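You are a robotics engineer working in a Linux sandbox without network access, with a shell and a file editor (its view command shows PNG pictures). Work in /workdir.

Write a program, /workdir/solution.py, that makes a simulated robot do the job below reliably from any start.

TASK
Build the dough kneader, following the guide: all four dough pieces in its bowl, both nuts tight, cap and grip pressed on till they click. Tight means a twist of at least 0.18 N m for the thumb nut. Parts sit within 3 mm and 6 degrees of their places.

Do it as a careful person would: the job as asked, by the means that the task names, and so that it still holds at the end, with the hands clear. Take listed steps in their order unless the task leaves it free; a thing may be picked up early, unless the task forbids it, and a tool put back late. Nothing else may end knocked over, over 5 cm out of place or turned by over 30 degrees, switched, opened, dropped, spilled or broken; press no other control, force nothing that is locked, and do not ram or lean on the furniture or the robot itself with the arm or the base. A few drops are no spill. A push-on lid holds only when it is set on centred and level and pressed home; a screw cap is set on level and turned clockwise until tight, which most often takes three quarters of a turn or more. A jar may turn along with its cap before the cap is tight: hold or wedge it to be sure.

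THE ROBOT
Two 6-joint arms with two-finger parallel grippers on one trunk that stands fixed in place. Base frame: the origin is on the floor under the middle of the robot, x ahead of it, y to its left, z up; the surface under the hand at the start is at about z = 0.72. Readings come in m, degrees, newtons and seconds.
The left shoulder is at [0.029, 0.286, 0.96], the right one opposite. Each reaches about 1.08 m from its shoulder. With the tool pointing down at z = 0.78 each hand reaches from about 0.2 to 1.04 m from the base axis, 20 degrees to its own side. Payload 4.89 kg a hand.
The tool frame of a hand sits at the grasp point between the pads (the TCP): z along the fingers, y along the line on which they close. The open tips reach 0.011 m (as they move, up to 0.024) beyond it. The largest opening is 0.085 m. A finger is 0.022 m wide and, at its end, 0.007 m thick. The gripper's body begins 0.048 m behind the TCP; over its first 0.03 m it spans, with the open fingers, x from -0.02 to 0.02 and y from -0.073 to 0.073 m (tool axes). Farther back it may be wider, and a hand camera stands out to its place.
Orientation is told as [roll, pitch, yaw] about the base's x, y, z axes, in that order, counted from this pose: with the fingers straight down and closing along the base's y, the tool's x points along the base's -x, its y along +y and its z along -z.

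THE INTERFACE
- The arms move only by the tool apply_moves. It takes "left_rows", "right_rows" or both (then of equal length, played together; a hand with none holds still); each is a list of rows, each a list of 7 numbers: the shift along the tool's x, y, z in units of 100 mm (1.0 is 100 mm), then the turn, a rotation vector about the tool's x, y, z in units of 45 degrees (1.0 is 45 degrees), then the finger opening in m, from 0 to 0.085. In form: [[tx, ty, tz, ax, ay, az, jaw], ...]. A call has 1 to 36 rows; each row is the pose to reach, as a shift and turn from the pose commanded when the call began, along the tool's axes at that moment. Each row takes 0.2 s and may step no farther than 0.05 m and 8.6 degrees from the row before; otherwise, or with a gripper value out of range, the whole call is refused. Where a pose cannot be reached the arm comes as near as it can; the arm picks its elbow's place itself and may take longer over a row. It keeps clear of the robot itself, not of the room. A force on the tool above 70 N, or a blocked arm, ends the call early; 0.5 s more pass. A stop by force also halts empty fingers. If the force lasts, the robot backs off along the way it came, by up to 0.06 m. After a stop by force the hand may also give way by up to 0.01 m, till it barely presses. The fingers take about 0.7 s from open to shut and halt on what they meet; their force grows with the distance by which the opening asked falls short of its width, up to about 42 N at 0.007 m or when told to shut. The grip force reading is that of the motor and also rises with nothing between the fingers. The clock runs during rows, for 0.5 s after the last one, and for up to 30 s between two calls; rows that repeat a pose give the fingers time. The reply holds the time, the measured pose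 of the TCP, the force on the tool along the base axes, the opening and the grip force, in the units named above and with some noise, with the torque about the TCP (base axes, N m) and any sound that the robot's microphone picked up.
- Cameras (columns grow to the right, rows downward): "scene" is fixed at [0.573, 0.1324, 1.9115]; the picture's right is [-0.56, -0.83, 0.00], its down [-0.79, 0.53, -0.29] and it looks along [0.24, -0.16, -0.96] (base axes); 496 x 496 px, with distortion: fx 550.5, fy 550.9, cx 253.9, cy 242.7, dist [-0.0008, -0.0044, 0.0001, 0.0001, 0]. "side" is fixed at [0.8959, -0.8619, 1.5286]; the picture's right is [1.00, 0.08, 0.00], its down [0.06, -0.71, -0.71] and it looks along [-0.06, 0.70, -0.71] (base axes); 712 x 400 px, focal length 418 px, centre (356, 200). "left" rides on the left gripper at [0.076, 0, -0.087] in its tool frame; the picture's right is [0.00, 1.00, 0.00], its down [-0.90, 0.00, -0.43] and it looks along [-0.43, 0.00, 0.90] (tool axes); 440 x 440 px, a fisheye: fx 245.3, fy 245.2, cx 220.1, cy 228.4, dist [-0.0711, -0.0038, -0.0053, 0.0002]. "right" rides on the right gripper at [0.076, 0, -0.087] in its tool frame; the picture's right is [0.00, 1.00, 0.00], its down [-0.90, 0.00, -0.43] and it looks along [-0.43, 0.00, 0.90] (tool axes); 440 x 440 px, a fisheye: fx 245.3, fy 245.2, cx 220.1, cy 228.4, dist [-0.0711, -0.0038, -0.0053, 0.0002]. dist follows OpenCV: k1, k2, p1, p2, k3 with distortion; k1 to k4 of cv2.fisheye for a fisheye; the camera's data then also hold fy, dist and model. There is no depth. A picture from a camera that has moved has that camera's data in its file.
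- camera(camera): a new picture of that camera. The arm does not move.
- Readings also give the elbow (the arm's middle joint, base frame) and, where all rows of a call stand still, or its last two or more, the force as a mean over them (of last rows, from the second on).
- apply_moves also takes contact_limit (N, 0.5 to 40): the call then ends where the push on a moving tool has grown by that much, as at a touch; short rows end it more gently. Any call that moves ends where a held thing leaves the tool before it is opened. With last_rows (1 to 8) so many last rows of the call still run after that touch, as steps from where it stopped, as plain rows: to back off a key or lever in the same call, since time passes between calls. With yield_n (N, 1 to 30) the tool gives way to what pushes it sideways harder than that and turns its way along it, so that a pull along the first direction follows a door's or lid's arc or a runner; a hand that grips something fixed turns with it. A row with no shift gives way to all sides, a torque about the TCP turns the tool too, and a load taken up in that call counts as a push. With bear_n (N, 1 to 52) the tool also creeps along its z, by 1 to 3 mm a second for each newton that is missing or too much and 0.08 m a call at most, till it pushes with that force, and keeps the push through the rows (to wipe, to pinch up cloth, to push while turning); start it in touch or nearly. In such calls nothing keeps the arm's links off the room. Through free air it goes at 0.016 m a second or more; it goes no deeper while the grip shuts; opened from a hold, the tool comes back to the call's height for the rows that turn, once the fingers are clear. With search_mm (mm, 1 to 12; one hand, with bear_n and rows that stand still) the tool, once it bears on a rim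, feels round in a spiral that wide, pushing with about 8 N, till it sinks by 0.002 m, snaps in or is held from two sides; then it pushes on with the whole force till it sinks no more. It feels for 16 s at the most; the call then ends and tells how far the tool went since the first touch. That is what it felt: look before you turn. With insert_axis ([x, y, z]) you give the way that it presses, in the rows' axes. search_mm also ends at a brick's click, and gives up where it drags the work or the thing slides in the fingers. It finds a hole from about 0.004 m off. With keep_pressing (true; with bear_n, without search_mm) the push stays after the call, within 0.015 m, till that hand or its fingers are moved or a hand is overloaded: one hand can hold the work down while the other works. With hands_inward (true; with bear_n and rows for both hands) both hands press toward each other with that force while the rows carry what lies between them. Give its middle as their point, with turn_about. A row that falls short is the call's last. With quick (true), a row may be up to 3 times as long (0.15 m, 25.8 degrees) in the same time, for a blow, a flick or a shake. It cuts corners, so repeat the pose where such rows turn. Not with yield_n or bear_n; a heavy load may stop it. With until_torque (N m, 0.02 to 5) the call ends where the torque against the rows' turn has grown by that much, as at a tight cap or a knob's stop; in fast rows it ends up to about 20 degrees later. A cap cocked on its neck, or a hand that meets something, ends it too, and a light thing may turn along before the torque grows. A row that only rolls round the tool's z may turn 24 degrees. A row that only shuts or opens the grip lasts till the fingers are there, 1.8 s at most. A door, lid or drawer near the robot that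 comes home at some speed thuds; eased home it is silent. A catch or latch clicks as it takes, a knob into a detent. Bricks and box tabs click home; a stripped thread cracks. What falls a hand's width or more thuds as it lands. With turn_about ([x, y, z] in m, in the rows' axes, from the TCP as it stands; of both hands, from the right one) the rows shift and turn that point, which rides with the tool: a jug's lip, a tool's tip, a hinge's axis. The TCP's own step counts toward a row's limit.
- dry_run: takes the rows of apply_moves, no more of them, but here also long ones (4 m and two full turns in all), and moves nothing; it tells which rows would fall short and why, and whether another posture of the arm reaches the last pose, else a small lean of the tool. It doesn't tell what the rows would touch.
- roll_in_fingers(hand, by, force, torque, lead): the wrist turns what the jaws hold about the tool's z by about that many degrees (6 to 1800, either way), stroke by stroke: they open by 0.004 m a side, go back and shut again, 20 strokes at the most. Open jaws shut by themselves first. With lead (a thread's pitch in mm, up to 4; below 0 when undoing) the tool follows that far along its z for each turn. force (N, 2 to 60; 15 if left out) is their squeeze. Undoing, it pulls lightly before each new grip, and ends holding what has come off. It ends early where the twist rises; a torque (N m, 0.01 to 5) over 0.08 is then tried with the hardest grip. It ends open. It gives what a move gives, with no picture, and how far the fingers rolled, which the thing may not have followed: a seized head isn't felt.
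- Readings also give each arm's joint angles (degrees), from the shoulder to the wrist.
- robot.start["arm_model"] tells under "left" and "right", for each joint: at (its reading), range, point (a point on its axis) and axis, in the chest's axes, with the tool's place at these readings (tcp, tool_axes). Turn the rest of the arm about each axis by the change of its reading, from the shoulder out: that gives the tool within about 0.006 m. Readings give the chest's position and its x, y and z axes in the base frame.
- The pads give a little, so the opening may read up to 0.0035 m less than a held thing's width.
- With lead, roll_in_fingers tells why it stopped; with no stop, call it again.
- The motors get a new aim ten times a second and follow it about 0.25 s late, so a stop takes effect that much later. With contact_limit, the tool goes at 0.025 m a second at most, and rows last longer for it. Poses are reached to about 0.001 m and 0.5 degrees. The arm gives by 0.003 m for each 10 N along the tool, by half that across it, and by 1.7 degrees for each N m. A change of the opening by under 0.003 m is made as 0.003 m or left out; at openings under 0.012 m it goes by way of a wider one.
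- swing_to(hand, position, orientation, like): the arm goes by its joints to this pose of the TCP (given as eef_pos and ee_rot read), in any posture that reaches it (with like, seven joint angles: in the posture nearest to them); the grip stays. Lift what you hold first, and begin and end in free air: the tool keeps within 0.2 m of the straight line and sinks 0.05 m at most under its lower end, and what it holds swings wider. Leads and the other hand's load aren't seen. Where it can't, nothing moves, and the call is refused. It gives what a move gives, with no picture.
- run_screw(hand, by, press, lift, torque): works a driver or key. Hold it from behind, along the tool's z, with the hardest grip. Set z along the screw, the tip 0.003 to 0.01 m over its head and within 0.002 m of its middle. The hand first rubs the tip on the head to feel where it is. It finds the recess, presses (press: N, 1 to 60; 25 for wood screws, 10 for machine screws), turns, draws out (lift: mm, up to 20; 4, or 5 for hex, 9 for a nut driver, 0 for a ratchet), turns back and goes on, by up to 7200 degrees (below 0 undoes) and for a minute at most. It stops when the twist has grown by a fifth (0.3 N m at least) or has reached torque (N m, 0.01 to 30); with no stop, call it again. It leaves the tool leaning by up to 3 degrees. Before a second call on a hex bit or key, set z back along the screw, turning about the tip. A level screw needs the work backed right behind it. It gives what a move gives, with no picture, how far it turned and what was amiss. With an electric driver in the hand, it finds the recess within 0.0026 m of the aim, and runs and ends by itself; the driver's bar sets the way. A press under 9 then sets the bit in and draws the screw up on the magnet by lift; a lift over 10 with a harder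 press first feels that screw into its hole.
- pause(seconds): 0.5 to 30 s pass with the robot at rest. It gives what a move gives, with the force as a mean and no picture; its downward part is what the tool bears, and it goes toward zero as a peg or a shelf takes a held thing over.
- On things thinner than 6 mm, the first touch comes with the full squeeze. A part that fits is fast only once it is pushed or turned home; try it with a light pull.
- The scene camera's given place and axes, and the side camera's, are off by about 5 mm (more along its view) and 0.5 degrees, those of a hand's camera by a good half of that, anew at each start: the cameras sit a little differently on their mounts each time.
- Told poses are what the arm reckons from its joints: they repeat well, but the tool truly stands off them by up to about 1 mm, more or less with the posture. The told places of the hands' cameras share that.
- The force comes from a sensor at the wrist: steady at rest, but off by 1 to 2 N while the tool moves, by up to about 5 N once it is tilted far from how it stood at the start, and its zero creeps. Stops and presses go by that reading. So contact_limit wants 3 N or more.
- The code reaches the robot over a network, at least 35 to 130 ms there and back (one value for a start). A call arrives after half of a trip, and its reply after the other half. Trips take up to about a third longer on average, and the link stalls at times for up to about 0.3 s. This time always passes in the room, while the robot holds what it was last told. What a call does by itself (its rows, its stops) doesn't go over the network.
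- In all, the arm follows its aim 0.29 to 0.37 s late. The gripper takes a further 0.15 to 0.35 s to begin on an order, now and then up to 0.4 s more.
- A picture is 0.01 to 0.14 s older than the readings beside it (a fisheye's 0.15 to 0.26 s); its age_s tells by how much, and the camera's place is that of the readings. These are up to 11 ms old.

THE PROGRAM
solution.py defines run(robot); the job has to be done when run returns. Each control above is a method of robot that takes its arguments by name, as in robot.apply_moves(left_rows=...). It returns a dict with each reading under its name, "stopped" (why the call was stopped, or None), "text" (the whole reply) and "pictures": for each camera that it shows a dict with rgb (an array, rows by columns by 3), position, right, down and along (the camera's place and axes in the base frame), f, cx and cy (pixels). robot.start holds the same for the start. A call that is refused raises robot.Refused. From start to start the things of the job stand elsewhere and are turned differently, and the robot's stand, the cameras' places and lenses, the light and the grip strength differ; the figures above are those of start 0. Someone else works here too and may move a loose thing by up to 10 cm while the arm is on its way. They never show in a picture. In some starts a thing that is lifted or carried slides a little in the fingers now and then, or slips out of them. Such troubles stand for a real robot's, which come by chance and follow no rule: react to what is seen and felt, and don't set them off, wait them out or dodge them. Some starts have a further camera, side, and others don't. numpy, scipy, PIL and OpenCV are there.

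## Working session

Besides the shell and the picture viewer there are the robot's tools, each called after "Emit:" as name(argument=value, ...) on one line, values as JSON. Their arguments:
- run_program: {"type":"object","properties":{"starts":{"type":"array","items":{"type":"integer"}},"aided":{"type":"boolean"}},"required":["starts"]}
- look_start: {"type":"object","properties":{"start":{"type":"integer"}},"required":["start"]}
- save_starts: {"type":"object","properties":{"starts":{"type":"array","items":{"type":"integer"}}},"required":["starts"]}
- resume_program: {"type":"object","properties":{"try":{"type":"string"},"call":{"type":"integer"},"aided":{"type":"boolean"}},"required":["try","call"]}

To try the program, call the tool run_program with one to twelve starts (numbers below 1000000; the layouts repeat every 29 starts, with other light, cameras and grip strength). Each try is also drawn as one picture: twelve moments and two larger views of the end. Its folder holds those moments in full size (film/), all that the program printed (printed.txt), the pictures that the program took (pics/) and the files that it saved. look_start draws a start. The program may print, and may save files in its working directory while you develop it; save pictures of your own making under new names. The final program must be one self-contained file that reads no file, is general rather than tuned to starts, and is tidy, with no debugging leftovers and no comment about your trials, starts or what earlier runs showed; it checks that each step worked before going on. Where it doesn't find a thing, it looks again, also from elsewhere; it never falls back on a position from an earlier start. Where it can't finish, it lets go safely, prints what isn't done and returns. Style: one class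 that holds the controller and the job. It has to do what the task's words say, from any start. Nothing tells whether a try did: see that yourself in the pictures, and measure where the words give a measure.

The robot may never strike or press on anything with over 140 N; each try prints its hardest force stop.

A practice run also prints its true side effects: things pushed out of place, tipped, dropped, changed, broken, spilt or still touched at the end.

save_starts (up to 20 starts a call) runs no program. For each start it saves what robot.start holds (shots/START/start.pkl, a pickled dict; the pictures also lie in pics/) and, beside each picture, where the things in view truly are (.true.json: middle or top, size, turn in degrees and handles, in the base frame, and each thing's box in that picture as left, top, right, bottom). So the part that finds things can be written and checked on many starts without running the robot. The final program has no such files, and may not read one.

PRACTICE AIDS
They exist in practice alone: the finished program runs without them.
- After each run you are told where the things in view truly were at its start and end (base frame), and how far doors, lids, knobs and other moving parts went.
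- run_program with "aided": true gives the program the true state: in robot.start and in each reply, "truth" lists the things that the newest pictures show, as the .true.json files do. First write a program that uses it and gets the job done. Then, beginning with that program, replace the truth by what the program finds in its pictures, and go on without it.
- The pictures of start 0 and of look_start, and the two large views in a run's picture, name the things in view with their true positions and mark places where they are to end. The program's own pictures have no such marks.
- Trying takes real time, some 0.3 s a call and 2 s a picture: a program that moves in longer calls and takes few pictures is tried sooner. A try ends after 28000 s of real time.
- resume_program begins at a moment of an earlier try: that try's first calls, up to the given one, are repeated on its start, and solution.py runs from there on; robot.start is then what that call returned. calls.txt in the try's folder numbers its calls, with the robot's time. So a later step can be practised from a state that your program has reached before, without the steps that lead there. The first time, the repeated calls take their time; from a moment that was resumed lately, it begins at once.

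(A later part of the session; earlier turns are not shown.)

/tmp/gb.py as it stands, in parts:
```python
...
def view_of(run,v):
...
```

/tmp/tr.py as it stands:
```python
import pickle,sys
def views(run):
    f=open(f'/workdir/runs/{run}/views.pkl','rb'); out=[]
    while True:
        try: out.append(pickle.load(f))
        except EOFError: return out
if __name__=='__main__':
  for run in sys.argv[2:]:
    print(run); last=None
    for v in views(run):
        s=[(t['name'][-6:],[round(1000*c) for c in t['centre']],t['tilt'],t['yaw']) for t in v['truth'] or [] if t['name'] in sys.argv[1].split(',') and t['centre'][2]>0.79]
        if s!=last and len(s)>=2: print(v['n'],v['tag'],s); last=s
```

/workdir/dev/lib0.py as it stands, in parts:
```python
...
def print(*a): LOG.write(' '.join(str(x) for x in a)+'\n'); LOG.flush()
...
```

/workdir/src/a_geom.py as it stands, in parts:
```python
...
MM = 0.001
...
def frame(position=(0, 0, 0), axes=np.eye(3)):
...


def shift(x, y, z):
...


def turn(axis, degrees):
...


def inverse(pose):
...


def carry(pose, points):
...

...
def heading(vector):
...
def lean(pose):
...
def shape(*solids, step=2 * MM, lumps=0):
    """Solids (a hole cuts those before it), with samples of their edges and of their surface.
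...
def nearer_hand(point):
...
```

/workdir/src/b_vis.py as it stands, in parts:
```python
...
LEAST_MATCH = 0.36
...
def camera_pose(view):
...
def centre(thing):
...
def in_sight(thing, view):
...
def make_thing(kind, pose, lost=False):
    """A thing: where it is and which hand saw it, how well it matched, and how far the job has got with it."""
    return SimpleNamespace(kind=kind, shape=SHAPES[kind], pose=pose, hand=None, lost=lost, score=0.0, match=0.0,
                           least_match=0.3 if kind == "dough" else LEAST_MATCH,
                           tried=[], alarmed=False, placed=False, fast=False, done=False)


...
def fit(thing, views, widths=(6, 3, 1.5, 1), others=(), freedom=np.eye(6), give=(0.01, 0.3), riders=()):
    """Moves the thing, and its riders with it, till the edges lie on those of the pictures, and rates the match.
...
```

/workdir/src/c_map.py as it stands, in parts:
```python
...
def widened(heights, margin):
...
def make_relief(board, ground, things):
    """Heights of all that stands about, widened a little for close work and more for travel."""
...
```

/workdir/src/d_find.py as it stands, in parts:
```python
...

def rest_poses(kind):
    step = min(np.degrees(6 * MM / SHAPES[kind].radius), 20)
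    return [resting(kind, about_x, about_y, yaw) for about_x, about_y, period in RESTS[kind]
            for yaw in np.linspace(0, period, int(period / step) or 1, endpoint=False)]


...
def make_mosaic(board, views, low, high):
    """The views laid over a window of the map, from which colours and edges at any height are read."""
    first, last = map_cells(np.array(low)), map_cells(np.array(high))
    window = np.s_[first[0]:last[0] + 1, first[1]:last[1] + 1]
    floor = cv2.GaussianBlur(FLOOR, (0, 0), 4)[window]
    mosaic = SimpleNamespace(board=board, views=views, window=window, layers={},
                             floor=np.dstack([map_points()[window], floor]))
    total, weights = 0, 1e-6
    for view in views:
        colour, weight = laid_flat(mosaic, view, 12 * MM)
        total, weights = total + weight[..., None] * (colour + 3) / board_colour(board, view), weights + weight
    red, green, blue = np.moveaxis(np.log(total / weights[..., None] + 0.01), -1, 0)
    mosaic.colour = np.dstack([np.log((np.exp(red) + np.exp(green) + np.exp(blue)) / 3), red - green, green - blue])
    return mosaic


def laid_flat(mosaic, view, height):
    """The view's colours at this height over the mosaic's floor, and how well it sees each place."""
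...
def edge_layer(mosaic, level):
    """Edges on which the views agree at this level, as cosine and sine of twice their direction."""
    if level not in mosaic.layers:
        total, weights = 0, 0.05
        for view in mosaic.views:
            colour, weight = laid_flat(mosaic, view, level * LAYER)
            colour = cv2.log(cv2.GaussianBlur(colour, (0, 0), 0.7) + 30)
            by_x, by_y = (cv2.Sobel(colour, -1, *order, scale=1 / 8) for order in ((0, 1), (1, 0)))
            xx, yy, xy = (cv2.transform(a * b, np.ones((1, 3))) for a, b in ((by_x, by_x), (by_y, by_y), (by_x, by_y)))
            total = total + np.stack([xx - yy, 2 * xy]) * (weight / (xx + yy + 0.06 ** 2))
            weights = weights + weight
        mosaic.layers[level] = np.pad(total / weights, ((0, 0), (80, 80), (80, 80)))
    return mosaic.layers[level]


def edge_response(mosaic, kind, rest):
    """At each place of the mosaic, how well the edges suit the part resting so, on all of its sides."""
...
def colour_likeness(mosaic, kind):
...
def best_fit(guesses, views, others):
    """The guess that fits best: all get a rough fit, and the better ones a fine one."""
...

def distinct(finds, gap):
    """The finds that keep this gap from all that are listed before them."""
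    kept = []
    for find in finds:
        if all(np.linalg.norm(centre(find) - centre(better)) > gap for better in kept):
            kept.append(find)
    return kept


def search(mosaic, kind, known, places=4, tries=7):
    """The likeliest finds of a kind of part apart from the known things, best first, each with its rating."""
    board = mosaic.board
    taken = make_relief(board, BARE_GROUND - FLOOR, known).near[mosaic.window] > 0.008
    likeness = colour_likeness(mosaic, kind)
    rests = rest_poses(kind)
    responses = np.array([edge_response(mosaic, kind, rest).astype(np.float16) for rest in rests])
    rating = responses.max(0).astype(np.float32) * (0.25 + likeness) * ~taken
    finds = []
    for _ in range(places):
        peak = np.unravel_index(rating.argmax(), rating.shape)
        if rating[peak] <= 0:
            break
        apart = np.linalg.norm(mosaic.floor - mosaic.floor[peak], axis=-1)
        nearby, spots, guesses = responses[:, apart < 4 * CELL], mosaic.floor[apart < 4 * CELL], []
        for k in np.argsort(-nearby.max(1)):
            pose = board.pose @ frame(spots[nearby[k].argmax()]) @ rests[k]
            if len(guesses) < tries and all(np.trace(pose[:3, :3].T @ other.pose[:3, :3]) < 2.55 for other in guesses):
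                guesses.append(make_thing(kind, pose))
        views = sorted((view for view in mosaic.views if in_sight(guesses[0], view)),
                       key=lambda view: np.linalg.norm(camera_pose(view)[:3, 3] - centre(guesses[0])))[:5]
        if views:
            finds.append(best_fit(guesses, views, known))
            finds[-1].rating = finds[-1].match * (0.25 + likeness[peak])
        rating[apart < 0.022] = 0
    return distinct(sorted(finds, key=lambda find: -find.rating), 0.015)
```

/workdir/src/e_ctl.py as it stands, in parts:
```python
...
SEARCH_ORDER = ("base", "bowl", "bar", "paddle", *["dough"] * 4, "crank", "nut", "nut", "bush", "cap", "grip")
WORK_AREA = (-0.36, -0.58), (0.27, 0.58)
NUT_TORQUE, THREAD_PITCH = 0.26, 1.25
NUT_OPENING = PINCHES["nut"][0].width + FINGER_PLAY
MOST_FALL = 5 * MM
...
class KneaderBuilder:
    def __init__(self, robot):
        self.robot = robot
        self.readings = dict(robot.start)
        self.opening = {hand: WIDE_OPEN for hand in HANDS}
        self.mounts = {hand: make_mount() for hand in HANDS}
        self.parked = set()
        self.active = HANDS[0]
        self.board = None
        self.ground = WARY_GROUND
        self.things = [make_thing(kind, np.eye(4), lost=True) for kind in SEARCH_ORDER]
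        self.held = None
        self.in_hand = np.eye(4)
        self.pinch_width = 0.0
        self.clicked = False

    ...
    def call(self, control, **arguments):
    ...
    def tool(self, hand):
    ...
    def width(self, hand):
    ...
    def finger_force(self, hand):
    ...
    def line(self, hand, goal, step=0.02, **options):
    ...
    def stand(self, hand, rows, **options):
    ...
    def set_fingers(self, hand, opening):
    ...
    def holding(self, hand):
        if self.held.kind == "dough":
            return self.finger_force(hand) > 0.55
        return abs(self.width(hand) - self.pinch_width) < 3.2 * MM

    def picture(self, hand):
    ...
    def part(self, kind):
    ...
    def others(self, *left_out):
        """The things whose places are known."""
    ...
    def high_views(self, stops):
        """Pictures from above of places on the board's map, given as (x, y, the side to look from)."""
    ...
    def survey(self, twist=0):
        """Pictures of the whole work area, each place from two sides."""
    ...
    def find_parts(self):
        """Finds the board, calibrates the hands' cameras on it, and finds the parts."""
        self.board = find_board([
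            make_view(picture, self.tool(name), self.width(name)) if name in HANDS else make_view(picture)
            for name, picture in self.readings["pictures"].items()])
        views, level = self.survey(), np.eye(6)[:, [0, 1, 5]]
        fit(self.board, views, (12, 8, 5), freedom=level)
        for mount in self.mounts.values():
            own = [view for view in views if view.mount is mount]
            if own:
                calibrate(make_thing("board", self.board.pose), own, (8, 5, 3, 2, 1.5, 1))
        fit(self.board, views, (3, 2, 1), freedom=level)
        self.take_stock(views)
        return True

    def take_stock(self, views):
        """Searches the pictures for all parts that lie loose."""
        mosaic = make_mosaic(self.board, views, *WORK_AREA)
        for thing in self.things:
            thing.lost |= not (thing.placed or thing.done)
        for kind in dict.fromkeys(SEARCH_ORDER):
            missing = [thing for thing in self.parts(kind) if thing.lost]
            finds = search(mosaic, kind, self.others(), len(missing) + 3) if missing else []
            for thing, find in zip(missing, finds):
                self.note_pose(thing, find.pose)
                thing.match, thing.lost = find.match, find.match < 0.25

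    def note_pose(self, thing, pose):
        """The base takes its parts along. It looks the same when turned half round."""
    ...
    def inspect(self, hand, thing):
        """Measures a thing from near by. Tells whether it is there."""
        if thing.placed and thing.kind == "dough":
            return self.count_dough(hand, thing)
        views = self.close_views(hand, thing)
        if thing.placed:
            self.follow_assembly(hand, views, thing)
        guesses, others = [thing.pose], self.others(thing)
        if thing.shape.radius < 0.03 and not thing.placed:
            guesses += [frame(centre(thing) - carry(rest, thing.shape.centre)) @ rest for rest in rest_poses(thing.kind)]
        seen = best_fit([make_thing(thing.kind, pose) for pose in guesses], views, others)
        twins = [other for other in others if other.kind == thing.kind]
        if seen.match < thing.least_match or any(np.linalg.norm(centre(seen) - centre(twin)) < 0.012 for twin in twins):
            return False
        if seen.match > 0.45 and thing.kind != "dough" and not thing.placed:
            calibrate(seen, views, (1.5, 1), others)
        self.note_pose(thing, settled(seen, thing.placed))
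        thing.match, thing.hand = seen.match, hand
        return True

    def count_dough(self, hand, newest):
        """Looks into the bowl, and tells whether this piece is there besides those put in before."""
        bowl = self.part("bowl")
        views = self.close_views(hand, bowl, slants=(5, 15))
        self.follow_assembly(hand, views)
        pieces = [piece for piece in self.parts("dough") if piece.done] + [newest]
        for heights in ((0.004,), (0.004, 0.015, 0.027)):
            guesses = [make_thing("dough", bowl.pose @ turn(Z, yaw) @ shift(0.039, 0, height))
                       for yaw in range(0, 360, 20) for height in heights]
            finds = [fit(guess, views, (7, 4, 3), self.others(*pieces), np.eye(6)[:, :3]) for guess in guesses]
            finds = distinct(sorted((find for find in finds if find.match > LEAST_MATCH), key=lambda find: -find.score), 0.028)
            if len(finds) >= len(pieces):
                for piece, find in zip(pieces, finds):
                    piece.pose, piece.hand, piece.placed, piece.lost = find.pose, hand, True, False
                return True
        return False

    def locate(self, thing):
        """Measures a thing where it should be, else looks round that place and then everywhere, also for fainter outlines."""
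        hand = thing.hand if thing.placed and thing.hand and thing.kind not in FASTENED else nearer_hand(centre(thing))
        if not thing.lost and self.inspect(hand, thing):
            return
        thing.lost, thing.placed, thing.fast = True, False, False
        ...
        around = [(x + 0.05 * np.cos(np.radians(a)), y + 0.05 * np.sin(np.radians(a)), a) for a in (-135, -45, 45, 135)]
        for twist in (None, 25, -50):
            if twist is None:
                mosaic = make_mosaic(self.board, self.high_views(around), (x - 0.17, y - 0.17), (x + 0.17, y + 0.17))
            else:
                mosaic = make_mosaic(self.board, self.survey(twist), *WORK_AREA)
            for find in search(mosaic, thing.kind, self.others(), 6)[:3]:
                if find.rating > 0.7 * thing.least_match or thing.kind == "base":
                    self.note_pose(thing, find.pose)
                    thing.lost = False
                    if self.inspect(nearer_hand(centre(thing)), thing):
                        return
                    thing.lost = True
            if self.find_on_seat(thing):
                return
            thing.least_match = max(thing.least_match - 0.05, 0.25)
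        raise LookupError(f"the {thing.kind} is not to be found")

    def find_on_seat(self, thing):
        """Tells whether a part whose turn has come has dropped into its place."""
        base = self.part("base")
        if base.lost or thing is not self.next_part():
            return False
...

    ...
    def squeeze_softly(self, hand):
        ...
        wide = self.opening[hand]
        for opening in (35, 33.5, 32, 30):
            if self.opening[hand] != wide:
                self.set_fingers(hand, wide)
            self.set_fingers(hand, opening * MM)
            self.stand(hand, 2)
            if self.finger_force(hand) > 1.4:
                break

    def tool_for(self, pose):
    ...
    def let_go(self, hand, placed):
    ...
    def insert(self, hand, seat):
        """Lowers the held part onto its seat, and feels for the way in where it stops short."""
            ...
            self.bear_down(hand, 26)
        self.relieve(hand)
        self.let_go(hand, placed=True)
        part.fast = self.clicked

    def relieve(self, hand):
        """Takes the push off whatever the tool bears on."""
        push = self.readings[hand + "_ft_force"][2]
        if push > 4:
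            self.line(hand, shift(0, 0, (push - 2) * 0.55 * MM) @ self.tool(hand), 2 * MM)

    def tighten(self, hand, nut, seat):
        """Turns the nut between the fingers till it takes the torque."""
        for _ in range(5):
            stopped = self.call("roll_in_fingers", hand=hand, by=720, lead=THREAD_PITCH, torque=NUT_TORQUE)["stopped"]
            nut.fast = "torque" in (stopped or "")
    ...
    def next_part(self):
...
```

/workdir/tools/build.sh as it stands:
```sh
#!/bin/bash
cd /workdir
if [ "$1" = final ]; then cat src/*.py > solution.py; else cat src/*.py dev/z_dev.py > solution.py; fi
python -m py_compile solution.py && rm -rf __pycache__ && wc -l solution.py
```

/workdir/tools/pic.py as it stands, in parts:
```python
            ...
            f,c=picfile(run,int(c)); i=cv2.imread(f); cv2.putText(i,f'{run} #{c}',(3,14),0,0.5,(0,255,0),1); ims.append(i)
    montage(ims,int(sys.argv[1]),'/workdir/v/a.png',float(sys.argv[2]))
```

```bash
cd /workdir; cat tools/endt.py; python tools/endt.py 020_start30 020_start34 020_start43 020_start53 021_start62 021_start64 021_start66 021_start68 021_start70 019_start55 2>&1 | cut -c1-260 | head -80; ls runs/021_start66; cat src/d_plan.py | sed -n 1,241p
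```

```text
"""endt.py RUN...: the last truth of each part in the base's frame (aided runs)."""
import sys,pickle,numpy as np
for r in sys.argv[1:]:
    f=open(f'/workdir/runs/{r}/views.pkl','rb'); V=[]
    while True:
        try: V.append(pickle.load(f))
        except EOFError: break
    v=V[-1]; B=[p for k,p,*_ in v['things'] if k=='base'][0]
    T=[t for t in v['truth'] or []]
    b=[t for t in T if t['name']=='kneader base'][0]
    print(r,'base tilt',b['tilt'],'seen z axis',B[:3,2].round(3))
    for t in T:
        if t['name'] in('kneader bowl','dough paddle','cross bar','brass bush','crank arm','thumb nut','red cap','wooden grip'):
            print('  ',t['name'],((np.array(t['centre'])-b['centre'])@B[:3,:3]*1000).round(1),'tilt',t['tilt'])
020_start30 base tilt 0 seen z axis [ 0.    -0.004  1.   ]
   kneader bowl [ 0.7 -0.7 -9. ] tilt 0
   dough paddle [-0.6 -0.6 23. ] tilt 1
   cross bar [-0.6 -0.5 51. ] tilt 0
   brass bush [-1.2 -1.2 56. ] tilt 0
   crank arm [-32.3  -1.3  85.1] tilt 2
   thumb nut [106.3   0.6  65.7] tilt 0
   thumb nut [-106.6    0.5   66.3] tilt 0
   red cap [-2.6 -1.1 91. ] tilt 1
   wooden grip [-62.6  -0.6 102.2] tilt 2
020_start34 base tilt 0 seen z axis [-0.004  0.005  1.   ]
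   kneader bowl [ 0.  1. -9.] tilt 0
   dough paddle [ 1.1  0.8 23. ] tilt 0
   cross bar [ 0.2  0.8 51. ] tilt 0
   brass bush [ 0.3  0.7 56. ] tilt 0
   crank arm [31.4  0.9 84.9] tilt 2
   thumb nut [-105.9   -0.6   66.4] tilt 0
   thumb nut [106.4  -0.   65.6] tilt 0
   red cap [ 1.4  0.5 91. ] tilt 0
   wooden grip [ 62.5   1.2 102.8] tilt 2
020_start43 base tilt 3 seen z axis [-0.038 -0.008  0.999]
   kneader bowl [ 0.6  1.  -9. ] tilt 3
   dough paddle [ 0.8  1.3 23. ] tilt 2
   cross bar [-0.2  1.4 51. ] tilt 3
   brass bush [-0.   1.4 56. ] tilt 3
   crank arm [31.3  0.6 84.9] tilt 1
   thumb nut [-107.1    0.5   65. ] tilt 3
   thumb nut [104.9   1.3  66.2] tilt 3
   red cap [ 1.2  1.8 90. ] tilt 2
   wooden grip [ 62.2   0.6 102.8] tilt 1
020_start53 base tilt 0 seen z axis [0.003 0.002 1.   ]
   kneader bowl [ 1.  -0.1 -9. ] tilt 0
   dough paddle [-0.   0.1 23. ] tilt 1
   cross bar [ 0.9  1.1 51. ] tilt 0
   brass bush [-0.1  0.2 56. ] tilt 0
   crank arm [-31.2   0.9  84.9] tilt 2
   thumb nut [106.    0.6  66.2] tilt 0
   thumb nut [-106.3    0.8   65.8] tilt 0
   red cap [-1.2  0.3 91. ] tilt 1
   wooden grip [-62.3   0.6 102.9] tilt 2
021_start62 base tilt 0 seen z axis [ 0.004 -0.001  1.   ]
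   kneader bowl [-1.   0.1 -9. ] tilt 0
   dough paddle [ 1.   0.9 23. ] tilt 1
   cross bar [-0.   0.8 51. ] tilt 0
   brass bush [ 1.   0.7 56. ] tilt 0
   crank arm [32.   0.5 85. ] tilt 2
   thumb nut [-106.1    0.5   65.9] tilt 0
   thumb nut [106.   -0.   66.1] tilt 0
   red cap [ 1.9  0.5 91. ] tilt 1
   wooden grip [ 63.    0.3 102.1] tilt 2
021_start64 base tilt 0 seen z axis [0.003 0.003 1.   ]
   kneader bowl [-0.  0. -9.] tilt 0
   dough paddle [ 0.1  0.9 23. ] tilt 1
   cross bar [ 0.2  0.8 51. ] tilt 0
   brass bush [ 0.2  0.8 56. ] tilt 0
   crank arm [31.3  1.6 84.9] tilt 2
   thumb nut [-1.058e+02  1.000e-01  6.630e+01] tilt 0
   thumb nut [106.2  -0.5  65.7] tilt 0
   red cap [ 1.3  0.7 91. ] tilt 1
   wooden grip [ 62.3   2.5 102.8] tilt 2
021_start66 base tilt 0 seen z axis [0.001 0.006 1.   ]
   kneader bowl [ 1.1  1.  -9. ] tilt 0
   dough paddle [-0.1  0.  23. ] tilt 1
   cross bar [-0.3  1.1 51. ] tilt 0
   brass bush [-0.3  0.1 56. ] tilt 0
   crank arm [-30.5   4.   84.8] tilt 2
   thumb nut [-106.4   -0.4   65.4] tilt 0
   thumb nut [105.6   0.6  66.6] tilt 0
   red cap [-1.6  1.1 91. ] tilt 1
   wooden grip [-61.7   7.8 102.6] tilt 2
021_start68 base tilt 0 seen z axis [ 0.006 -0.007  1.   ]
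   kneader bowl [-0.   1.3 -9. ] tilt 0
   dough paddle [-0.7  0.9 23. ] tilt 1
   cross bar [ 0.   1.9 51. ] tilt 0
   brass bush [-0.7  1.2 56. ] tilt 0
   crank arm [-32.5  -0.6  85. ] tilt 2
   thumb nut [-106.     0.6   66.1] tilt 0
   thumb nut [106.1   0.5  65.9] tilt 0
   red cap [-2.1  1.5 91. ] tilt 1
   wooden grip [-62.9  -2.6 103.1] tilt 2
calls.txt
film
film.png
log.txt
pics
printed.txt
solution.py
states.pkl
views.pkl


# ---------------------------------------------------------------- grasps and paths

def pinch(width, low, high, step=15, line=np.eye(4)):
    """Where a part is pinched, in mm: the width between the pads, and the stretch of a line that they may touch.

    That line is the z of the frame `line`. The part offers the pinch again every `step` degrees round its own z.
    """
    return SimpleNamespace(width=width * MM, low=low * MM, high=high * MM, step=step, line=line)


def end_pinch(length, radius):
    return pinch(length, -radius, radius, 360, shift(0, 0, length / 2 * MM) @ turn(X, 90))


# A part is fitted by its first pinch. The others serve to turn it over or to draw it out of a corner.
PINCHES = {
    "bowl": [pinch(4, 54, 83, line=shift(0, 60.2 * MM, 0) @ turn(X, -16))],
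    "paddle": [pinch(14, 85, 113)],
    "dough": [pinch(38, 6, 28)],
    "bar": [pinch(40, 0, 12, 180)],
    "nut": [pinch(27.5, 5, 18), end_pinch(18, 8)],
    "bush": [pinch(33.5, 11, 21), pinch(21, 0, 11), end_pinch(21, 10)],
    "crank": [pinch(26, 0, 14, 180),
              *(pinch(6.8, 16, 35, 360, shift(CRANK_PIN_X * MM, 0, 0) @ turn(Z, yaw)) for yaw in range(0, 360, 45))],
    "cap": [pinch(21.6, 0, 11.7)],
    "grip": [pinch(26, 24, 40), end_pinch(43, 7)],
}
PAD_HALF_WIDTH, FINGER_PLAY, LEAST_GAP = 11 * MM, 12 * MM, 0.8 * MM
MOST_TILT = 50
ARM_GAP = 0.03
FINGER_EDGE = np.array([PAD_HALF_WIDTH, 0, fingertip(0)])
RUNG = 0.02
YAWS = range(0, 360, 15)


@functools.cache
def grasps(kind):
    """All ways to pinch a part: tool poses in its frame, widths, slants against its axis, and how poorly they hold."""
    found = []
    for rank, zone in enumerate(PINCHES[kind]):
        tip, gripper = fingertip(zone.width), hand_points(zone.width + 4 * MM, zone.width + FINGER_PLAY)
        gripper = np.concatenate([gripper + 1.5 * MM * (Z + side * X) for side in (-1, 1)])
        touched = np.arange(zone.low, zone.high, MM)[:, None] * Z
        heights = [zone.low - 6 * MM, zone.low - 3 * MM, *np.linspace(zone.low, zone.high, 5), zone.high + 3 * MM, zone.high + 6 * MM]
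        for slant, height, depth in itertools.product(np.arange(-180, 180, 7.5), heights, (3, 6, 10, 14)):
            pose = shift(0, 0, height) @ turn(Y, slant) @ TOOL_DOWN @ shift(0, 0, depth * MM - tip)
            x, _, z = carry(inverse(pose), touched).T
            covered = np.clip(np.minimum(tip - z, PAD_HALF_WIDTH - abs(x)) / (3 * MM), 0, 1).sum()
            if covered > 3 and not inside(SHAPES[kind].solids, carry(zone.line @ pose, gripper)).any():
                cost = 12 / covered + 0.01 * depth + 3 * (rank > 0)
                found += [(turn(Z, yaw) @ zone.line @ pose, zone.width, 180 if rank else abs(slant), cost)
                          for yaw in range(0, 360, zone.step)]
    return tuple(np.array(column) for column in zip(*found))


@functools.cache
def working_room(width):
    """Points of the room that the gripper takes as it comes up to a part, pinches it and draws back."""
    points = hand_points(width, width + FINGER_PLAY)
    return np.concatenate([points, points[::2] - 0.015 * Z, points[1::2] - 0.03 * Z])


def standoff(kind, grasp, width):
    """How far the tool draws back from a grasp till its fingers are clear of the part."""
    x, y, z = carry(inverse(grasp), SHAPES[kind].cloud).T
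    between = (abs(x) < 0.02) & (abs(y) < width / 2 + 0.02)
    return fingertip(width) - z[between].min() + 0.008


def tip_height(tools, width):
    """The height of the fingertips' lowest corner, for each tool pose."""
    x, y, z, height = np.moveaxis(tools[..., 2, :], -1, 0)
    return height + z * fingertip(width) - abs(x) * PAD_HALF_WIDTH - abs(y) * ((width + FINGER_PLAY) / 2 + 8 * MM)


def awkwardness(hand, tools, rise=0.04, most_tilt=MOST_TILT):
    """A cost for each tool pose. It is infinite unless the arm can also draw back and rise from there."""
    tilt = angle_between(tools[..., :3, 2], -Z)
    cost, upright = np.full(tilt.shape, np.inf), tilt < most_tilt
    joints = arm_joints(hand, np.stack([tools[upright], tools[upright] @ shift(0, 0, -0.04), shift(0, 0, rise) @ tools[upright]]))
    stretch = np.maximum(25 - joints[..., 2].min(0), 0) / 12
    cost[upright] = np.where(
        within_limits(joints).all(0), (tilt[upright] / 25) ** 2 + (joints[0, :, 5] / 170) ** 2 + stretch, np.inf)
    return cost


def stud_within_reach(hand, post, margin):
    """Whether an upright tool can work over the post that has its foot here, and farther out by the margin."""
    tool = frame(post + 0.18 * Z + margin * unit(flat(post - arm_side(hand)[1]))) @ TOOL_DOWN
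    return bool(arm_joints(hand, tool)[2] > JOINT_LIMITS[0, 2])


def lift_needed(hand, tool, points, relief):
    return max(0, LEAST_GAP - arm_clearance(hand, arm_joints(hand, tool), points, relief, relief.near))


def choose_transfer(hand, part, relief, goals, goal_costs=0, most_slant=180, most_gap=0, rise=0.04, suits=None):
    """The best grasp of the part and the pose to let it go in, or None. That pose may hang a gap over its goal.

    `suits`, if given, tells by its index whether a goal may be taken.
    """
    poses, widths, slants, costs = grasps(part.kind)
    picks = part.pose @ poses
    costs = costs + awkwardness(hand, picks)
    for earlier in part.tried:
        change = inverse(earlier) @ picks
        costs += 3 * ((np.linalg.norm(change[:, :3, 3], axis=1) < 0.02) & (abs(change[:, 1, 1]) > 0.94) & (change[:, 2, 2] > 0.97))
    usable = np.isfinite(costs) & (slants <= most_slant) & (tip_height(picks, widths) > lowest(part) + LEAST_GAP)
    poses, widths, picks, places = poses[usable], widths[usable], picks[usable], goals @ poses[usable, None]
    floors = np.array([lowest(make_thing(part.kind, goal)) for goal in goals])
    gaps = np.maximum(floors + LEAST_GAP - tip_height(places, widths[:, None]), 0)
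    totals = costs[usable, None] + goal_costs + awkwardness(hand, places, rise)
    totals += np.where(gaps > most_gap, np.inf, gaps / (2 * MM))
    lifts = {}

    def lift(tool, width):
        key = np.rint(tool * 1e4).astype(int).tobytes(), width
        if key not in lifts:
            lifts[key] = lift_needed(hand, tool, working_room(width), relief) if len(lifts) < 6000 else np.inf
        return lifts[key]

    order = np.argsort(totals, None)[:np.isfinite(totals).sum()]
    for g, p in zip(*np.unravel_index(order, totals.shape)):
        if lift(picks[g], widths[g]) == 0 and lift(places[g, p], widths[g]) <= most_gap and (not suits or suits(p)):
            goal = shift(0, 0, lift(places[g, p], widths[g])) @ goals[p]
            return SimpleNamespace(grasp=poses[g], width=widths[g], goal=goal)
    return None


def free_spots(relief, part, giver, taker, count=3):
    """Level places with room round them, where one hand can put the part down for the other, or for itself."""
    def room_from(cells):
        return cv2.distanceTransform((~cells).astype(np.uint8), cv2.DIST_L2, 5) * CELL

    local = np.dstack([map_points(), FLOOR])
    points = carry(relief.board.pose, local)
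    level = room_from(widened(FLOOR, CELL) != -widened(-FLOOR, CELL)) > part.shape.radius + 0.02
    room = room_from(relief.exact > FLOOR + MM) - part.shape.radius
    usable = level & (room > 0.02) & (local[..., 0] > -0.3) & (local[..., 0] < 0.15) & (abs(local[..., 1]) < 0.42)
    usable &= (reach_to(taker, points) < np.minimum(reach_to(OTHER[taker], points) - 0.03, 0.84)) & (reach_to(taker, points) > 0.5)
    merit = np.minimum(room, 0.13) + 3 * FLOOR - 0.3 * np.maximum(reach_to(giver, points) - 0.72, 0)
    spots = []
    while usable.any() and len(spots) < count:
        spots.append(points[usable][merit[usable].argmax()])
        usable &= np.linalg.norm(points - spots[-1], axis=-1) > 0.08
    return spots


def lowered(part):
    """The part's pose as it is turned now, at rest on a floor at z = 0 with its middle over the origin."""
    return frame(-flat(centre(part)) - lowest(part) * Z) @ part.pose


def laid_out(spots, rest):
    return np.array([frame(spot) @ turn(Z, yaw) @ rest for spot in spots for yaw in YAWS])


def ladder(hand, joints):
    """The joints that bring the tool higher, rung by rung, and as much nearer to the shoulder as that takes."""
    tool, rungs = arm_pose(hand, joints)[0], [joints]
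    inward = unit(flat(arm_side(hand)[1] - tool[:3, 3]))
    for height in np.arange(1, 15) * RUNG:
        higher = arm_joints(hand, np.array([frame(height * Z + nearer * inward) @ tool for nearer in np.arange(0, 0.2, 0.004)]))
        higher[:, 5] = np.clip(higher[:, 5] + 360 * np.rint((joints[5] - higher[:, 5]) / 360), *JOINT_LIMITS[:, 5])
        rungs += list(higher[within_limits(higher)][:1])
    return rungs


def sweep(hand, start, goal):
    """Joint angles from the start to the goal, in steps that fit a row."""
    count = int(np.abs(goal - start).max() / 8) + 1
    while True:
        path = np.linspace(start, goal, count + 1)
        poses = [arm_pose(hand, joints)[0] for joints in path]
        steps = [inverse(a) @ b for a, b in zip(poses, poses[1:])]
        excess = max(max(np.linalg.norm(s[:3, 3]) / 0.045, np.linalg.norm(rotation_vector(s)) / 8) for s in steps)
        if excess <= 1:
            return list(path[1:])
        count = int(count * excess) + 1


def route(hand, start, end, points, relief):
    """Tool poses that lead up, across, and as far down over the end as keeps a wide berth; None if there are none."""
    def clearance(joints):
        return arm_clearance(hand, joints, points, relief, relief.far)

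    sides = []
    for joints in (start, end):
        rungs = ladder(hand, joints)
        free = next((k for k, rung in enumerate(rungs) if clearance(rung) > -MM), len(rungs) - 1)
        sides.append((rungs, free, carry(arm_pose(hand, rungs[free])[0], points)[:, 2].min()))
    (ups, _, _), (downs, last, _) = sides
    for level in min(side[2] for side in sides) + np.arange(20) * RUNG:
        up, over = (min(free + max(0, round((level - height) / RUNG)), len(rungs) - 1) for rungs, free, height in sides)
        if all(clearance(joints) > -2 * MM for joints in sweep(hand, ups[up], downs[over])):
            stops = ups[:up + 1] + [ups[up]] * (up > 0) + [downs[over]] * (over > last) + downs[last:over + 1][::-1]
            return [arm_pose(hand, joints)[0] for a, b in zip(stops, stops[1:]) for joints in sweep(hand, a, b)]
    return None


def viewpoints(hand, target, distance, points, relief, slants):
    """Free tool poses whose camera sees the target from this far, at these slants against the vertical."""
    found, aim = [], CAMERA_PITCH - 6
    sight = carry(turn(Y, -aim), Z)
    for azimuth, slant in itertools.product(range(-180, 180, 15), slants):
        tool = frame(target) @ turn(Z, azimuth) @ turn(Y, aim - slant) @ TOOL_DOWN @ frame(-distance * sight - CAMERA_PLACE)
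        joints = arm_joints(hand, tool)
        if within_limits(joints) and arm_clearance(hand, joints, points, relief, relief.far) > 0:
            found.append(SimpleNamespace(azimuth=azimuth, sight=tool[:3, :3] @ sight, tool=tool, joints=joints))
    return found


def press_aslant(hand, spot, relief):
    """Free tool poses whose shut fingertips bear with an edge on the spot, the handiest first."""
    tools = np.array([frame(spot) @ turn(Z, way) @ turn(Y, tilt) @ turn(Z, yaw) @ TOOL_DOWN @ frame(-edge)
                      for way in YAWS for tilt in (45, 55, 65, 75)
                      for yaw, edge in ((0, [-1, 0, 1] * FINGER_EDGE), (180, [1, 0, 1] * FINGER_EDGE))])
    costs = awkwardness(hand, tools, most_tilt=80)
    return [tools[k] for k in np.argsort(costs)[:np.isfinite(costs).sum()]
            if headroom(relief, relief.far, carry(tools[k], BODY_POINTS)) > 0
            and not lift_needed(hand, shift(0, 0, 6 * MM) @ tools[k], hand_points(0), relief)]


def reach_past(hand, start, tools, other_arm, relief):
    """A way for the shut fingers to come down to one of these poses, clear of the other arm; None if there is none."""
    points, tree = hand_points(0), cKDTree(other_arm)

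    def clear(poses):
        hulls = (arm_hull(hand, joints, points) for joints in arm_joints(hand, np.array(poses)))
        return all(np.isinf(tree.query(hull, distance_upper_bound=ARM_GAP)[0]).all() for hull in hulls)

    for tool in tools:
        over = shift(0, 0, 0.012) @ tool
        before = over @ shift(0, 0, -0.07)
        if within_limits(arm_joints(hand, before)) and clear([tool, over, before]):
            poses = route(hand, start, arm_joints(hand, before), points, relief)
            if poses and clear(poses):
                return SimpleNamespace(poses=poses, before=before, over=over, touch=tool)
    return None
```

```bash
cd /workdir && cp -r src /tmp/src_before_ctx && python - <<'E'
import re
def sub(path, old, new):
    s=open(path).read(); assert s.count(old)==1, (path, old[:50], s.count(old)); open(path,'w').write(s.replace(old,new))
F='src/d_find.py'; C='src/e_ctl.py'; V='src/b_vis.py'
sub(F,'''    total, weights = 0, 1e-6
    for view in views:
        colour, weight = laid_flat(mosaic, view, 12 * MM)''','''    total, weights = np.zeros((*floor.shape, 3)), np.full(floor.shape, 1e-6)
    for view in views:
        colour, weight = laid_flat(mosaic, view, 12 * MM)''')
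sub(F,'''        total, weights = 0, 0.05
''','''        total, weights = np.zeros((2, *mosaic.floor.shape[:2]), np.float32), 0.05
''')
s=open(F).read()
s=s[:s.index('def search(mosaic')]+'''def find_near(mosaic, kind, known, responses, nearby):
    """The best fit of a part among the rests that suit these places of the mosaic, or None if no view shows them."""
    rests, responses, spots, guesses = rest_poses(kind), responses[:, nearby], mosaic.floor[nearby], []
    for k in np.argsort(-responses.max(1)):
        pose = mosaic.board.pose @ frame(spots[responses[k].argmax()]) @ rests[k]
        if len(guesses) < 7 and all(np.trace(pose[:3, :3].T @ other.pose[:3, :3]) < 2.55 for other in guesses):
            guesses.append(make_thing(kind, pose))
    views = sorted((view for view in mosaic.views if in_sight(guesses[0], view)),
                   key=lambda view: np.linalg.norm(camera_pose(view)[:3, 3] - centre(guesses[0])))
    return best_fit(guesses, views[:5], known) if views else None


def search(mosaic, kind, known, places, earlier=None):
    """The likeliest finds of a kind of part apart from the known things, best first, each with its rating.

    Given an earlier mosaic of the same window, edges that have come since then count for more.
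    """
    responses = np.array([edge_response(mosaic, kind, rest).astype(np.float16) for rest in rest_poses(kind)])
    edges = fresh = responses.max(0).astype(np.float32)
    if earlier:
        stale = functools.reduce(np.maximum, (edge_response(earlier, kind, rest) for rest in rest_poses(kind)))
        fresh = edges - widened(stale, 4 * MM).clip(0)
    weight = 0.4 + colour_likeness(mosaic, kind)
    unseen = make_relief(mosaic.board, BARE_GROUND - FLOOR, known).near[mosaic.window] < 0.008
    finds = []
    for evidence in itertools.islice(itertools.cycle((fresh, edges, fresh)), places):
        peak = np.unravel_index((evidence * weight * unseen).argmax(), weight.shape)
        apart = np.linalg.norm(mosaic.floor - mosaic.floor[peak], axis=-1)
        find = unseen[peak] and edges[peak] > 0 and find_near(mosaic, kind, known, responses, apart < 4 * CELL)
        if find and find.score > 0:
            find.rating = find.score * weight[peak] ** 2 * (0.3 + max(fresh[peak], 0) / edges[peak])
            finds.append(find)
        unseen &= apart > 0.022
    return distinct(sorted(finds, key=lambda find: -find.rating), 0.015)
'''
open(F,'w').write(s)
sub(F,'''def rest_poses(kind):''','''@functools.cache
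def rest_poses(kind):''')
sub(F,'''def distinct(finds, gap):''','''def count_near(thing, places):
    return sum(np.linalg.norm(centre(thing) - place) < 0.015 for place in places)


def distinct(finds, gap):''')
sub(V,"tried=[], alarmed=False,","tried=[], missed=[], alarmed=False,")
sub(C,'''WORK_AREA = (-0.36, -0.58), (0.27, 0.58)
''','''WORK_AREA = (-0.36, -0.58), (0.27, 0.58)
TABLE_AREA = (-0.39, -0.68), (0.32, 0.68)
''')
sub(C,'''        self.board = None
''','''        self.board = None
        self.first_views = []
''')
sub(C,'''            return self.finger_force(hand) > 0.55
        return abs(self.width(hand) - self.pinch_width) < 3.2 * MM
''','''            return self.finger_force(hand) > 0.4 or self.mean_squeeze(hand) > 0.4
        return abs(self.width(hand) - self.pinch_width) < 3.2 * MM

    def mean_squeeze(self, hand):
        return np.mean([self.call("pause", seconds=0.5)[hand + "_finger_force"] for _ in range(3)])
''')
sub(C,'''        views, level = self.survey(), np.eye(6)[:, [0, 1, 5]]
''','''        views = self.first_views = self.survey()
        level = np.eye(6)[:, [0, 1, 5]]
''')
sub(C,'''len(missing) + 3) if missing else []
            for thing, find in zip(missing, finds):
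                self.note_pose(thing, find.pose)
                thing.match, thing.lost = find.match, find.match < 0.25
''','''len(missing) + 6) if missing else []
            for thing, find in zip(missing, finds):
                self.note_pose(thing, find.pose)
                thing.match, thing.lost = find.match, False
''')
sub(C,'''        twins = [other for other in others if other.kind == thing.kind]
        if seen.match < thing.least_match or any(np.linalg.norm(centre(seen) - centre(twin)) < 0.012 for twin in twins):
            return False
''','''        twins = [centre(other) for other in others if other.kind == thing.kind]
        if seen.match < thing.least_match + 0.07 * count_near(seen, thing.missed) or count_near(seen, twins):
            return False
''')
sub(C,'''        """Measures a thing from near by. Tells whether it is there."""''',
 '''        """Measures a thing from near by. Tells whether it is there; where the fingers missed it, that takes more."""''')
sub(C,'''        for heights in ((0.004,), (0.004, 0.015, 0.027)):
            guesses = [make_thing("dough", bowl.pose @ turn(Z, yaw) @ shift(0.039, 0, height))
                       for yaw in range(0, 360, 20) for height in heights]
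            finds = [fit(guess, views, (7, 4, 3), self.others(*pieces), np.eye(6)[:, :3]) for guess in guesses]
            finds = distinct(sorted((find for find in finds if find.match > LEAST_MATCH), key=lambda find: -find.score), 0.028)
            if len(finds) >= len(pieces):
                for piece, find in zip(pieces, finds):
                    piece.pose, piece.hand, piece.placed, piece.lost = find.pose, hand, True, False
                return True
        return False
''','''        guesses = [make_thing("dough", bowl.pose @ turn(Z, yaw) @ shift(0.039, 0, 0.004)) for yaw in range(0, 360, 20)]
        finds = [fit(guess, views, (7, 4, 3), self.others(*pieces), np.eye(6)[:, :3]) for guess in guesses]
        finds = [find for find in finds if find.match > (0.4 if newest.placed else 0.5)]
        finds = distinct(sorted(finds, key=lambda find: -find.score), 0.034)
        if len(finds) < len(pieces):
            return False
        for piece, find in zip(pieces, finds):
            piece.pose, piece.hand, piece.placed, piece.lost = find.pose, hand, True, False
        return True
''')
sub(C,'''        for twist in (None, 25, -50):
            if twist is None:
                mosaic = make_mosaic(self.board, self.high_views(around), (x - 0.17, y - 0.17), (x + 0.17, y + 0.17))
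            else:
                mosaic = make_mosaic(self.board, self.survey(twist), *WORK_AREA)
            for find in search(mosaic, thing.kind, self.others(), 6)[:3]:
                if find.rating > 0.7 * thing.least_match or thing.kind == "base":
                    self.note_pose(thing, find.pose)
                    thing.lost = False
                    if self.inspect(nearer_hand(centre(thing)), thing):
                        return
                    thing.lost = True
            if self.find_on_seat(thing):
''','''        in_vain = list(thing.missed)
        for twist in (None, 0, 30, -50):
            if twist is None:
                views, area = self.high_views(around), ((x - 0.19, y - 0.19), (x + 0.19, y + 0.19))
            else:
                views, area = self.survey(twist), TABLE_AREA
            mosaic, earlier = (make_mosaic(self.board, pictures, *area) for pictures in (views, self.first_views))
            finds = search(mosaic, thing.kind, self.others(), 12, earlier)
            for find in sorted(finds, key=lambda find: -find.rating * 0.3 ** count_near(find, in_vain))[:3]:
                self.note_pose(thing, find.pose)
                thing.lost = False
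                if self.inspect(nearer_hand(centre(thing)), thing):
                    return
                thing.lost = True
                in_vain.append(centre(find))
            if self.find_on_seat(thing):
''')
sub(C,"max(thing.least_match - 0.05, 0.25)","max(thing.least_match - 0.03, 0.25)")
sub(C,'''        if base.lost or thing is not self.next_part():''','''        if base.lost or not thing.tried or thing is not self.next_part():''')
sub(C,'''        """Tells whether a part whose turn has come has dropped into its place."""''','''        """Tells whether a part that was on its way to its place has dropped into it."""''')
sub(C,'''            self.held = None
            self.set_fingers(hand, transfer.width + FINGER_PLAY)
''','''            self.held = None
            part.missed.append(centre(part))
            self.set_fingers(hand, transfer.width + FINGER_PLAY)
''')
sub(C,'''        for opening in (35, 33.5, 32, 30):
            if self.opening[hand] != wide:
                self.set_fingers(hand, wide)
            self.set_fingers(hand, opening * MM)
            self.stand(hand, 2)
            if self.finger_force(hand) > 1.4:
                break
''','''        for opening in np.arange(37.3, 31, -1):
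            if self.opening[hand] != wide:
                self.set_fingers(hand, wide)
            self.set_fingers(hand, opening * MM)
            if self.mean_squeeze(hand) > 0.9:
                break
''')
sub(C,'''        self.relieve(hand)
        self.let_go(hand, placed=True)
        part.fast = self.clicked
''','''        self.relieve(hand)
        if part.kind == "crank":
            self.align_crank(hand)
        self.let_go(hand, placed=True)
        part.fast = self.clicked

    def align_crank(self, hand):
        """Turns the held crank, and the paddle with it, to lie along the bar."""
        crank, paddle = self.tool(hand) @ self.in_hand, self.part("paddle")
        back = 90 - (heading((inverse(self.part("bar").pose) @ crank)[:3, 0]) + 90) % 180
        if abs(back) > 1:
            self.line(hand, self.tool_for(crank @ turn(Z, back)), MM, contact_limit=8)
            paddle.pose = paddle.pose @ turn(Z, back)
''')
E
sed -n 1,60p src/a_geom.py; tools/build.sh
```

```text
"""Builds the dough kneader, following its guide.

The parts are found by fitting their outlines to pictures of the hand cameras. Grasps and paths are
planned against a height map of what was found, and each step is checked by touch and by sight.
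Lengths are in metres and angles in degrees, except that shapes are written in millimetres.
"""
import contextlib
import functools
import itertools
from types import SimpleNamespace

import cv2
import numpy as np
from scipy.spatial import cKDTree
from scipy.spatial.transform import Rotation

MM = 0.001
X, Y, Z = np.eye(3)
HANDS = ("right", "left")
OTHER = {"right": "left", "left": "right"}
TABLE_HEIGHT = 0.72
BOARD_SIZE = np.array([0.33, 0.88, 0.009])


# ---------------------------------------------------------------- poses (4 x 4 matrices)

def frame(position=(0, 0, 0), axes=np.eye(3)):
    pose = np.eye(4)
    pose[:3, :3], pose[:3, 3] = axes, position
    return pose


def shift(x, y, z):
    return frame((x, y, z))


def turn(axis, degrees):
    return frame(axes=cv2.Rodrigues(np.radians(degrees) * np.asarray(axis, float))[0])


def inverse(pose):
    return frame(-pose[:3, :3].T @ pose[:3, 3], pose[:3, :3].T)


def carry(pose, points):
    return points @ pose[:3, :3].T + pose[:3, 3]


def rotation_vector(pose):
    return Rotation.from_matrix(pose[:3, :3]).as_rotvec(degrees=True)


def unit(vectors):
    return vectors / (np.linalg.norm(vectors, axis=-1, keepdims=True) + 1e-12)


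def dot(a, b):
    return np.sum(a * b, -1)


2032 solution.py
```

```bash
cd /tmp/t && cat > /tmp/o7.py <<'E'
import sys; sys.path.insert(0,'/tmp')
from gb import *
run='021_start70'
V=views(run)
board=make_thing('board',V[25]['board'])
def mk(S):
    out=[]
    for v in S:
        v=dict(v); v['mount']=[u for u in V if u['hand']==v['hand']][-1]['mount']; out.append(view_of(run,v))
    return out
first=mk(V[:20])
t=make_thing('grip',shift(0.927,0.401,0.72)); loc=carry(inverse(board.pose),centre(t))
known=[make_thing(k,p) for k,p,pl,l,h in V[-1]['things'][:-1]]
x,y=carry(inverse(board.pose),np.array([0.846,0.276,0.72]))[:2]; print(x,y)
for lo,hi in ((595,604),(623,672),(696,745)):
    t0=time.time()
    S=[v for v in V if lo<v['n']<=hi]
    area=TABLE_AREA if len(S)>5 else ((x - 0.19, y - 0.19), (x + 0.19, y + 0.19))
    mos,bg=(make_mosaic(board,p,*area) for p in (mk(S),first))
    F=search(mos,'grip',known,12,bg)
    print(lo,round(time.time()-t0))
    for f in F[:5]: print('  ',round(np.linalg.norm((centre(f)-centre(t))[:2]),3),round(f.match,2),round(f.score),round(f.rating,1),round(lean(f.pose)))
E
cat > /tmp/o8.py <<'E'
import sys; sys.path.insert(0,'/tmp')
from gb import *
NAMES = {'kneader base': 'base', 'kneader bowl': 'bowl', 'dough paddle': 'paddle', 'dough piece': 'dough', 'cross bar': 'bar',
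         'brass bush': 'bush', 'crank arm': 'crank', 'thumb nut': 'nut', 'red cap': 'cap', 'wooden grip': 'grip'}
for run in sys.argv[1:]:
    V=views(run); t0=time.time()
    n=next(i for i,v in enumerate(V) if not all(t[3] for t in v['things']))
    vs=[]
    for v in V[:n]:
        v=dict(v); v['mount']=([u for u in V[n:] if u['hand']==v['hand']] or [v])[0]['mount']; vs.append(view_of(run,v))
    T=[(NAMES[t['name']],np.array(t['centre'])) for v in V[:n] for t in v['truth'] or [] if t['name'] in NAMES]
    b=KneaderBuilder(SimpleNamespace(start={})); b.board=make_thing('board',V[n]['board']); b.take_stock(vs)
    print(run,round(time.time()-t0),*[f"{t.kind}:{'LOST' if t.lost else round(1000*min([np.linalg.norm((c-centre(t))[:2]) for kk,c in T if kk==t.kind] or [9]))}" for t in b.things],flush=True)
E
export OMP_NUM_THREADS=1
( (python /tmp/o7.py; timeout 400 python /tmp/o8.py 021_start60 021_start62 020_start38 020_start30 ) > a.txt 2>&1 &
timeout 560 python /tmp/o8.py 021_start66 021_start68 021_start70 020_start43 020_start44 020_start53 > b.txt 2>&1; wait); cat a.txt b.txt
```

```text
0.07321203612032479 0.4270019818576115
595 5
   0.001 0.51 137 40.7 179
   0.102 0.32 36 34.5 82
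   0.146 0.31 28 29.2 82
   0.246 0.36 46 18.9 76
   0.26 0.35 43 14.3 88
623 7
   0.004 0.38 56 13.8 169
   0.448 0.35 19 2.9 76
   0.332 0.36 10 1.8 86
   0.308 0.3 7 1.4 85
   0.324 0.29 6 1.2 85
696 7
   0.001 0.44 45 17.1 178
   0.401 0.34 20 4.1 75
   0.456 0.33 18 3.4 78
   0.325 0.3 15 3.0 84
   0.361 0.28 14 3.0 80
021_start60 53 base:1 bowl:1 bar:1 paddle:1 dough:1 dough:2 dough:1 dough:1 crank:1 nut:1 nut:5 bush:1 cap:1 grip:1
021_start62 55 base:1 bowl:0 bar:2 paddle:2 dough:0 dough:0 dough:1 dough:2 crank:4 nut:2 nut:2 bush:2 cap:2 grip:1
020_start38 51 base:0 bowl:1 bar:1 paddle:LOST dough:2 dough:3 dough:3 dough:1 crank:1 nut:1 nut:2 bush:2 cap:1 grip:1
020_start30 58 base:0 bowl:1 bar:1 paddle:1 dough:1 dough:1 dough:2 dough:3 crank:1 nut:1 nut:1 bush:2 cap:2 grip:1
021_start66 53 base:2 bowl:1 bar:2 paddle:2 dough:1 dough:2 dough:1 dough:2 crank:4 nut:2 nut:2 bush:2 cap:2 grip:1
021_start68 54 base:2 bowl:1 bar:2 paddle:1 dough:1 dough:0 dough:1 dough:1 crank:1 nut:2 nut:1 bush:1 cap:1 grip:2
021_start70 51 base:2 bowl:0 bar:2 paddle:2 dough:2 dough:1 dough:0 dough:1 crank:2 nut:2 nut:4 bush:1 cap:2 grip:1
020_start43 58 base:1 bowl:1 bar:1 paddle:1 dough:1 dough:1 dough:1 dough:1 crank:1 nut:2 nut:2 bush:1 cap:1 grip:1
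020_start44 58 base:1 bowl:1 bar:1 paddle:2 dough:2 dough:2 dough:1 dough:1 crank:2 nut:1 nut:2 bush:1 cap:2 grip:1
020_start53 47 base:1 bowl:1 bar:1 paddle:1 dough:1 dough:0 dough:0 dough:0 crank:1 nut:1 nut:1 bush:1 cap:1 grip:1
```

```bash
cd /tmp/t && cat > /tmp/o9.py <<'E'
import sys; sys.path.insert(0,'/tmp')
from gb import *
run='020_start38'
V=views(run)
n=20
vs=[]
for v in V[:n]:
    v=dict(v); v['mount']=([u for u in V[n:] if u['hand']==v['hand']] or [v])[0]['mount']; vs.append(view_of(run,v))
board=make_thing('board',V[n]['board'])
mos=make_mosaic(board,vs,*WORK_AREA)
known=[make_thing(k,p) for k,p,pl,l,h in V[21]['things'][:3]]
tot=0;w=1e-6
for v in vs:
    c,wt=laid_flat(mos,v,0.01); tot=tot+wt[...,None]*c; w=w+wt
im=(tot/w[...,None]).clip(0,255).astype(np.uint8)[:,:,::-1]
rests=rest_poses('paddle')
R=np.array([edge_response(mos,'paddle',r) for r in rests])
up=np.array([lean(r)<5 for r in rests]); print(up.sum(),len(up))
unseen = make_relief(board, BARE_GROUND - FLOOR, known).near[mos.window] < 0.008
like=colour_likeness(mos,'paddle')
g=lambda a:cv2.cvtColor(np.clip(a,0,255).astype(np.uint8),cv2.COLOR_GRAY2BGR)
cv2.imwrite('/workdir/v/a.png',cv2.resize(np.vstack([np.hstack([im,g(like*255)]),np.hstack([g(R[up].max(0)*500*unseen),g(R[~up].max(0)*500*unseen)])]),None,fx=1.3,fy=1.3))
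E
OMP_NUM_THREADS=1 python /tmp/o9.py; grep -n "paddle" /workdir/src/a_geom.py
```

```text
47 142
177:    "paddle": shape(
```

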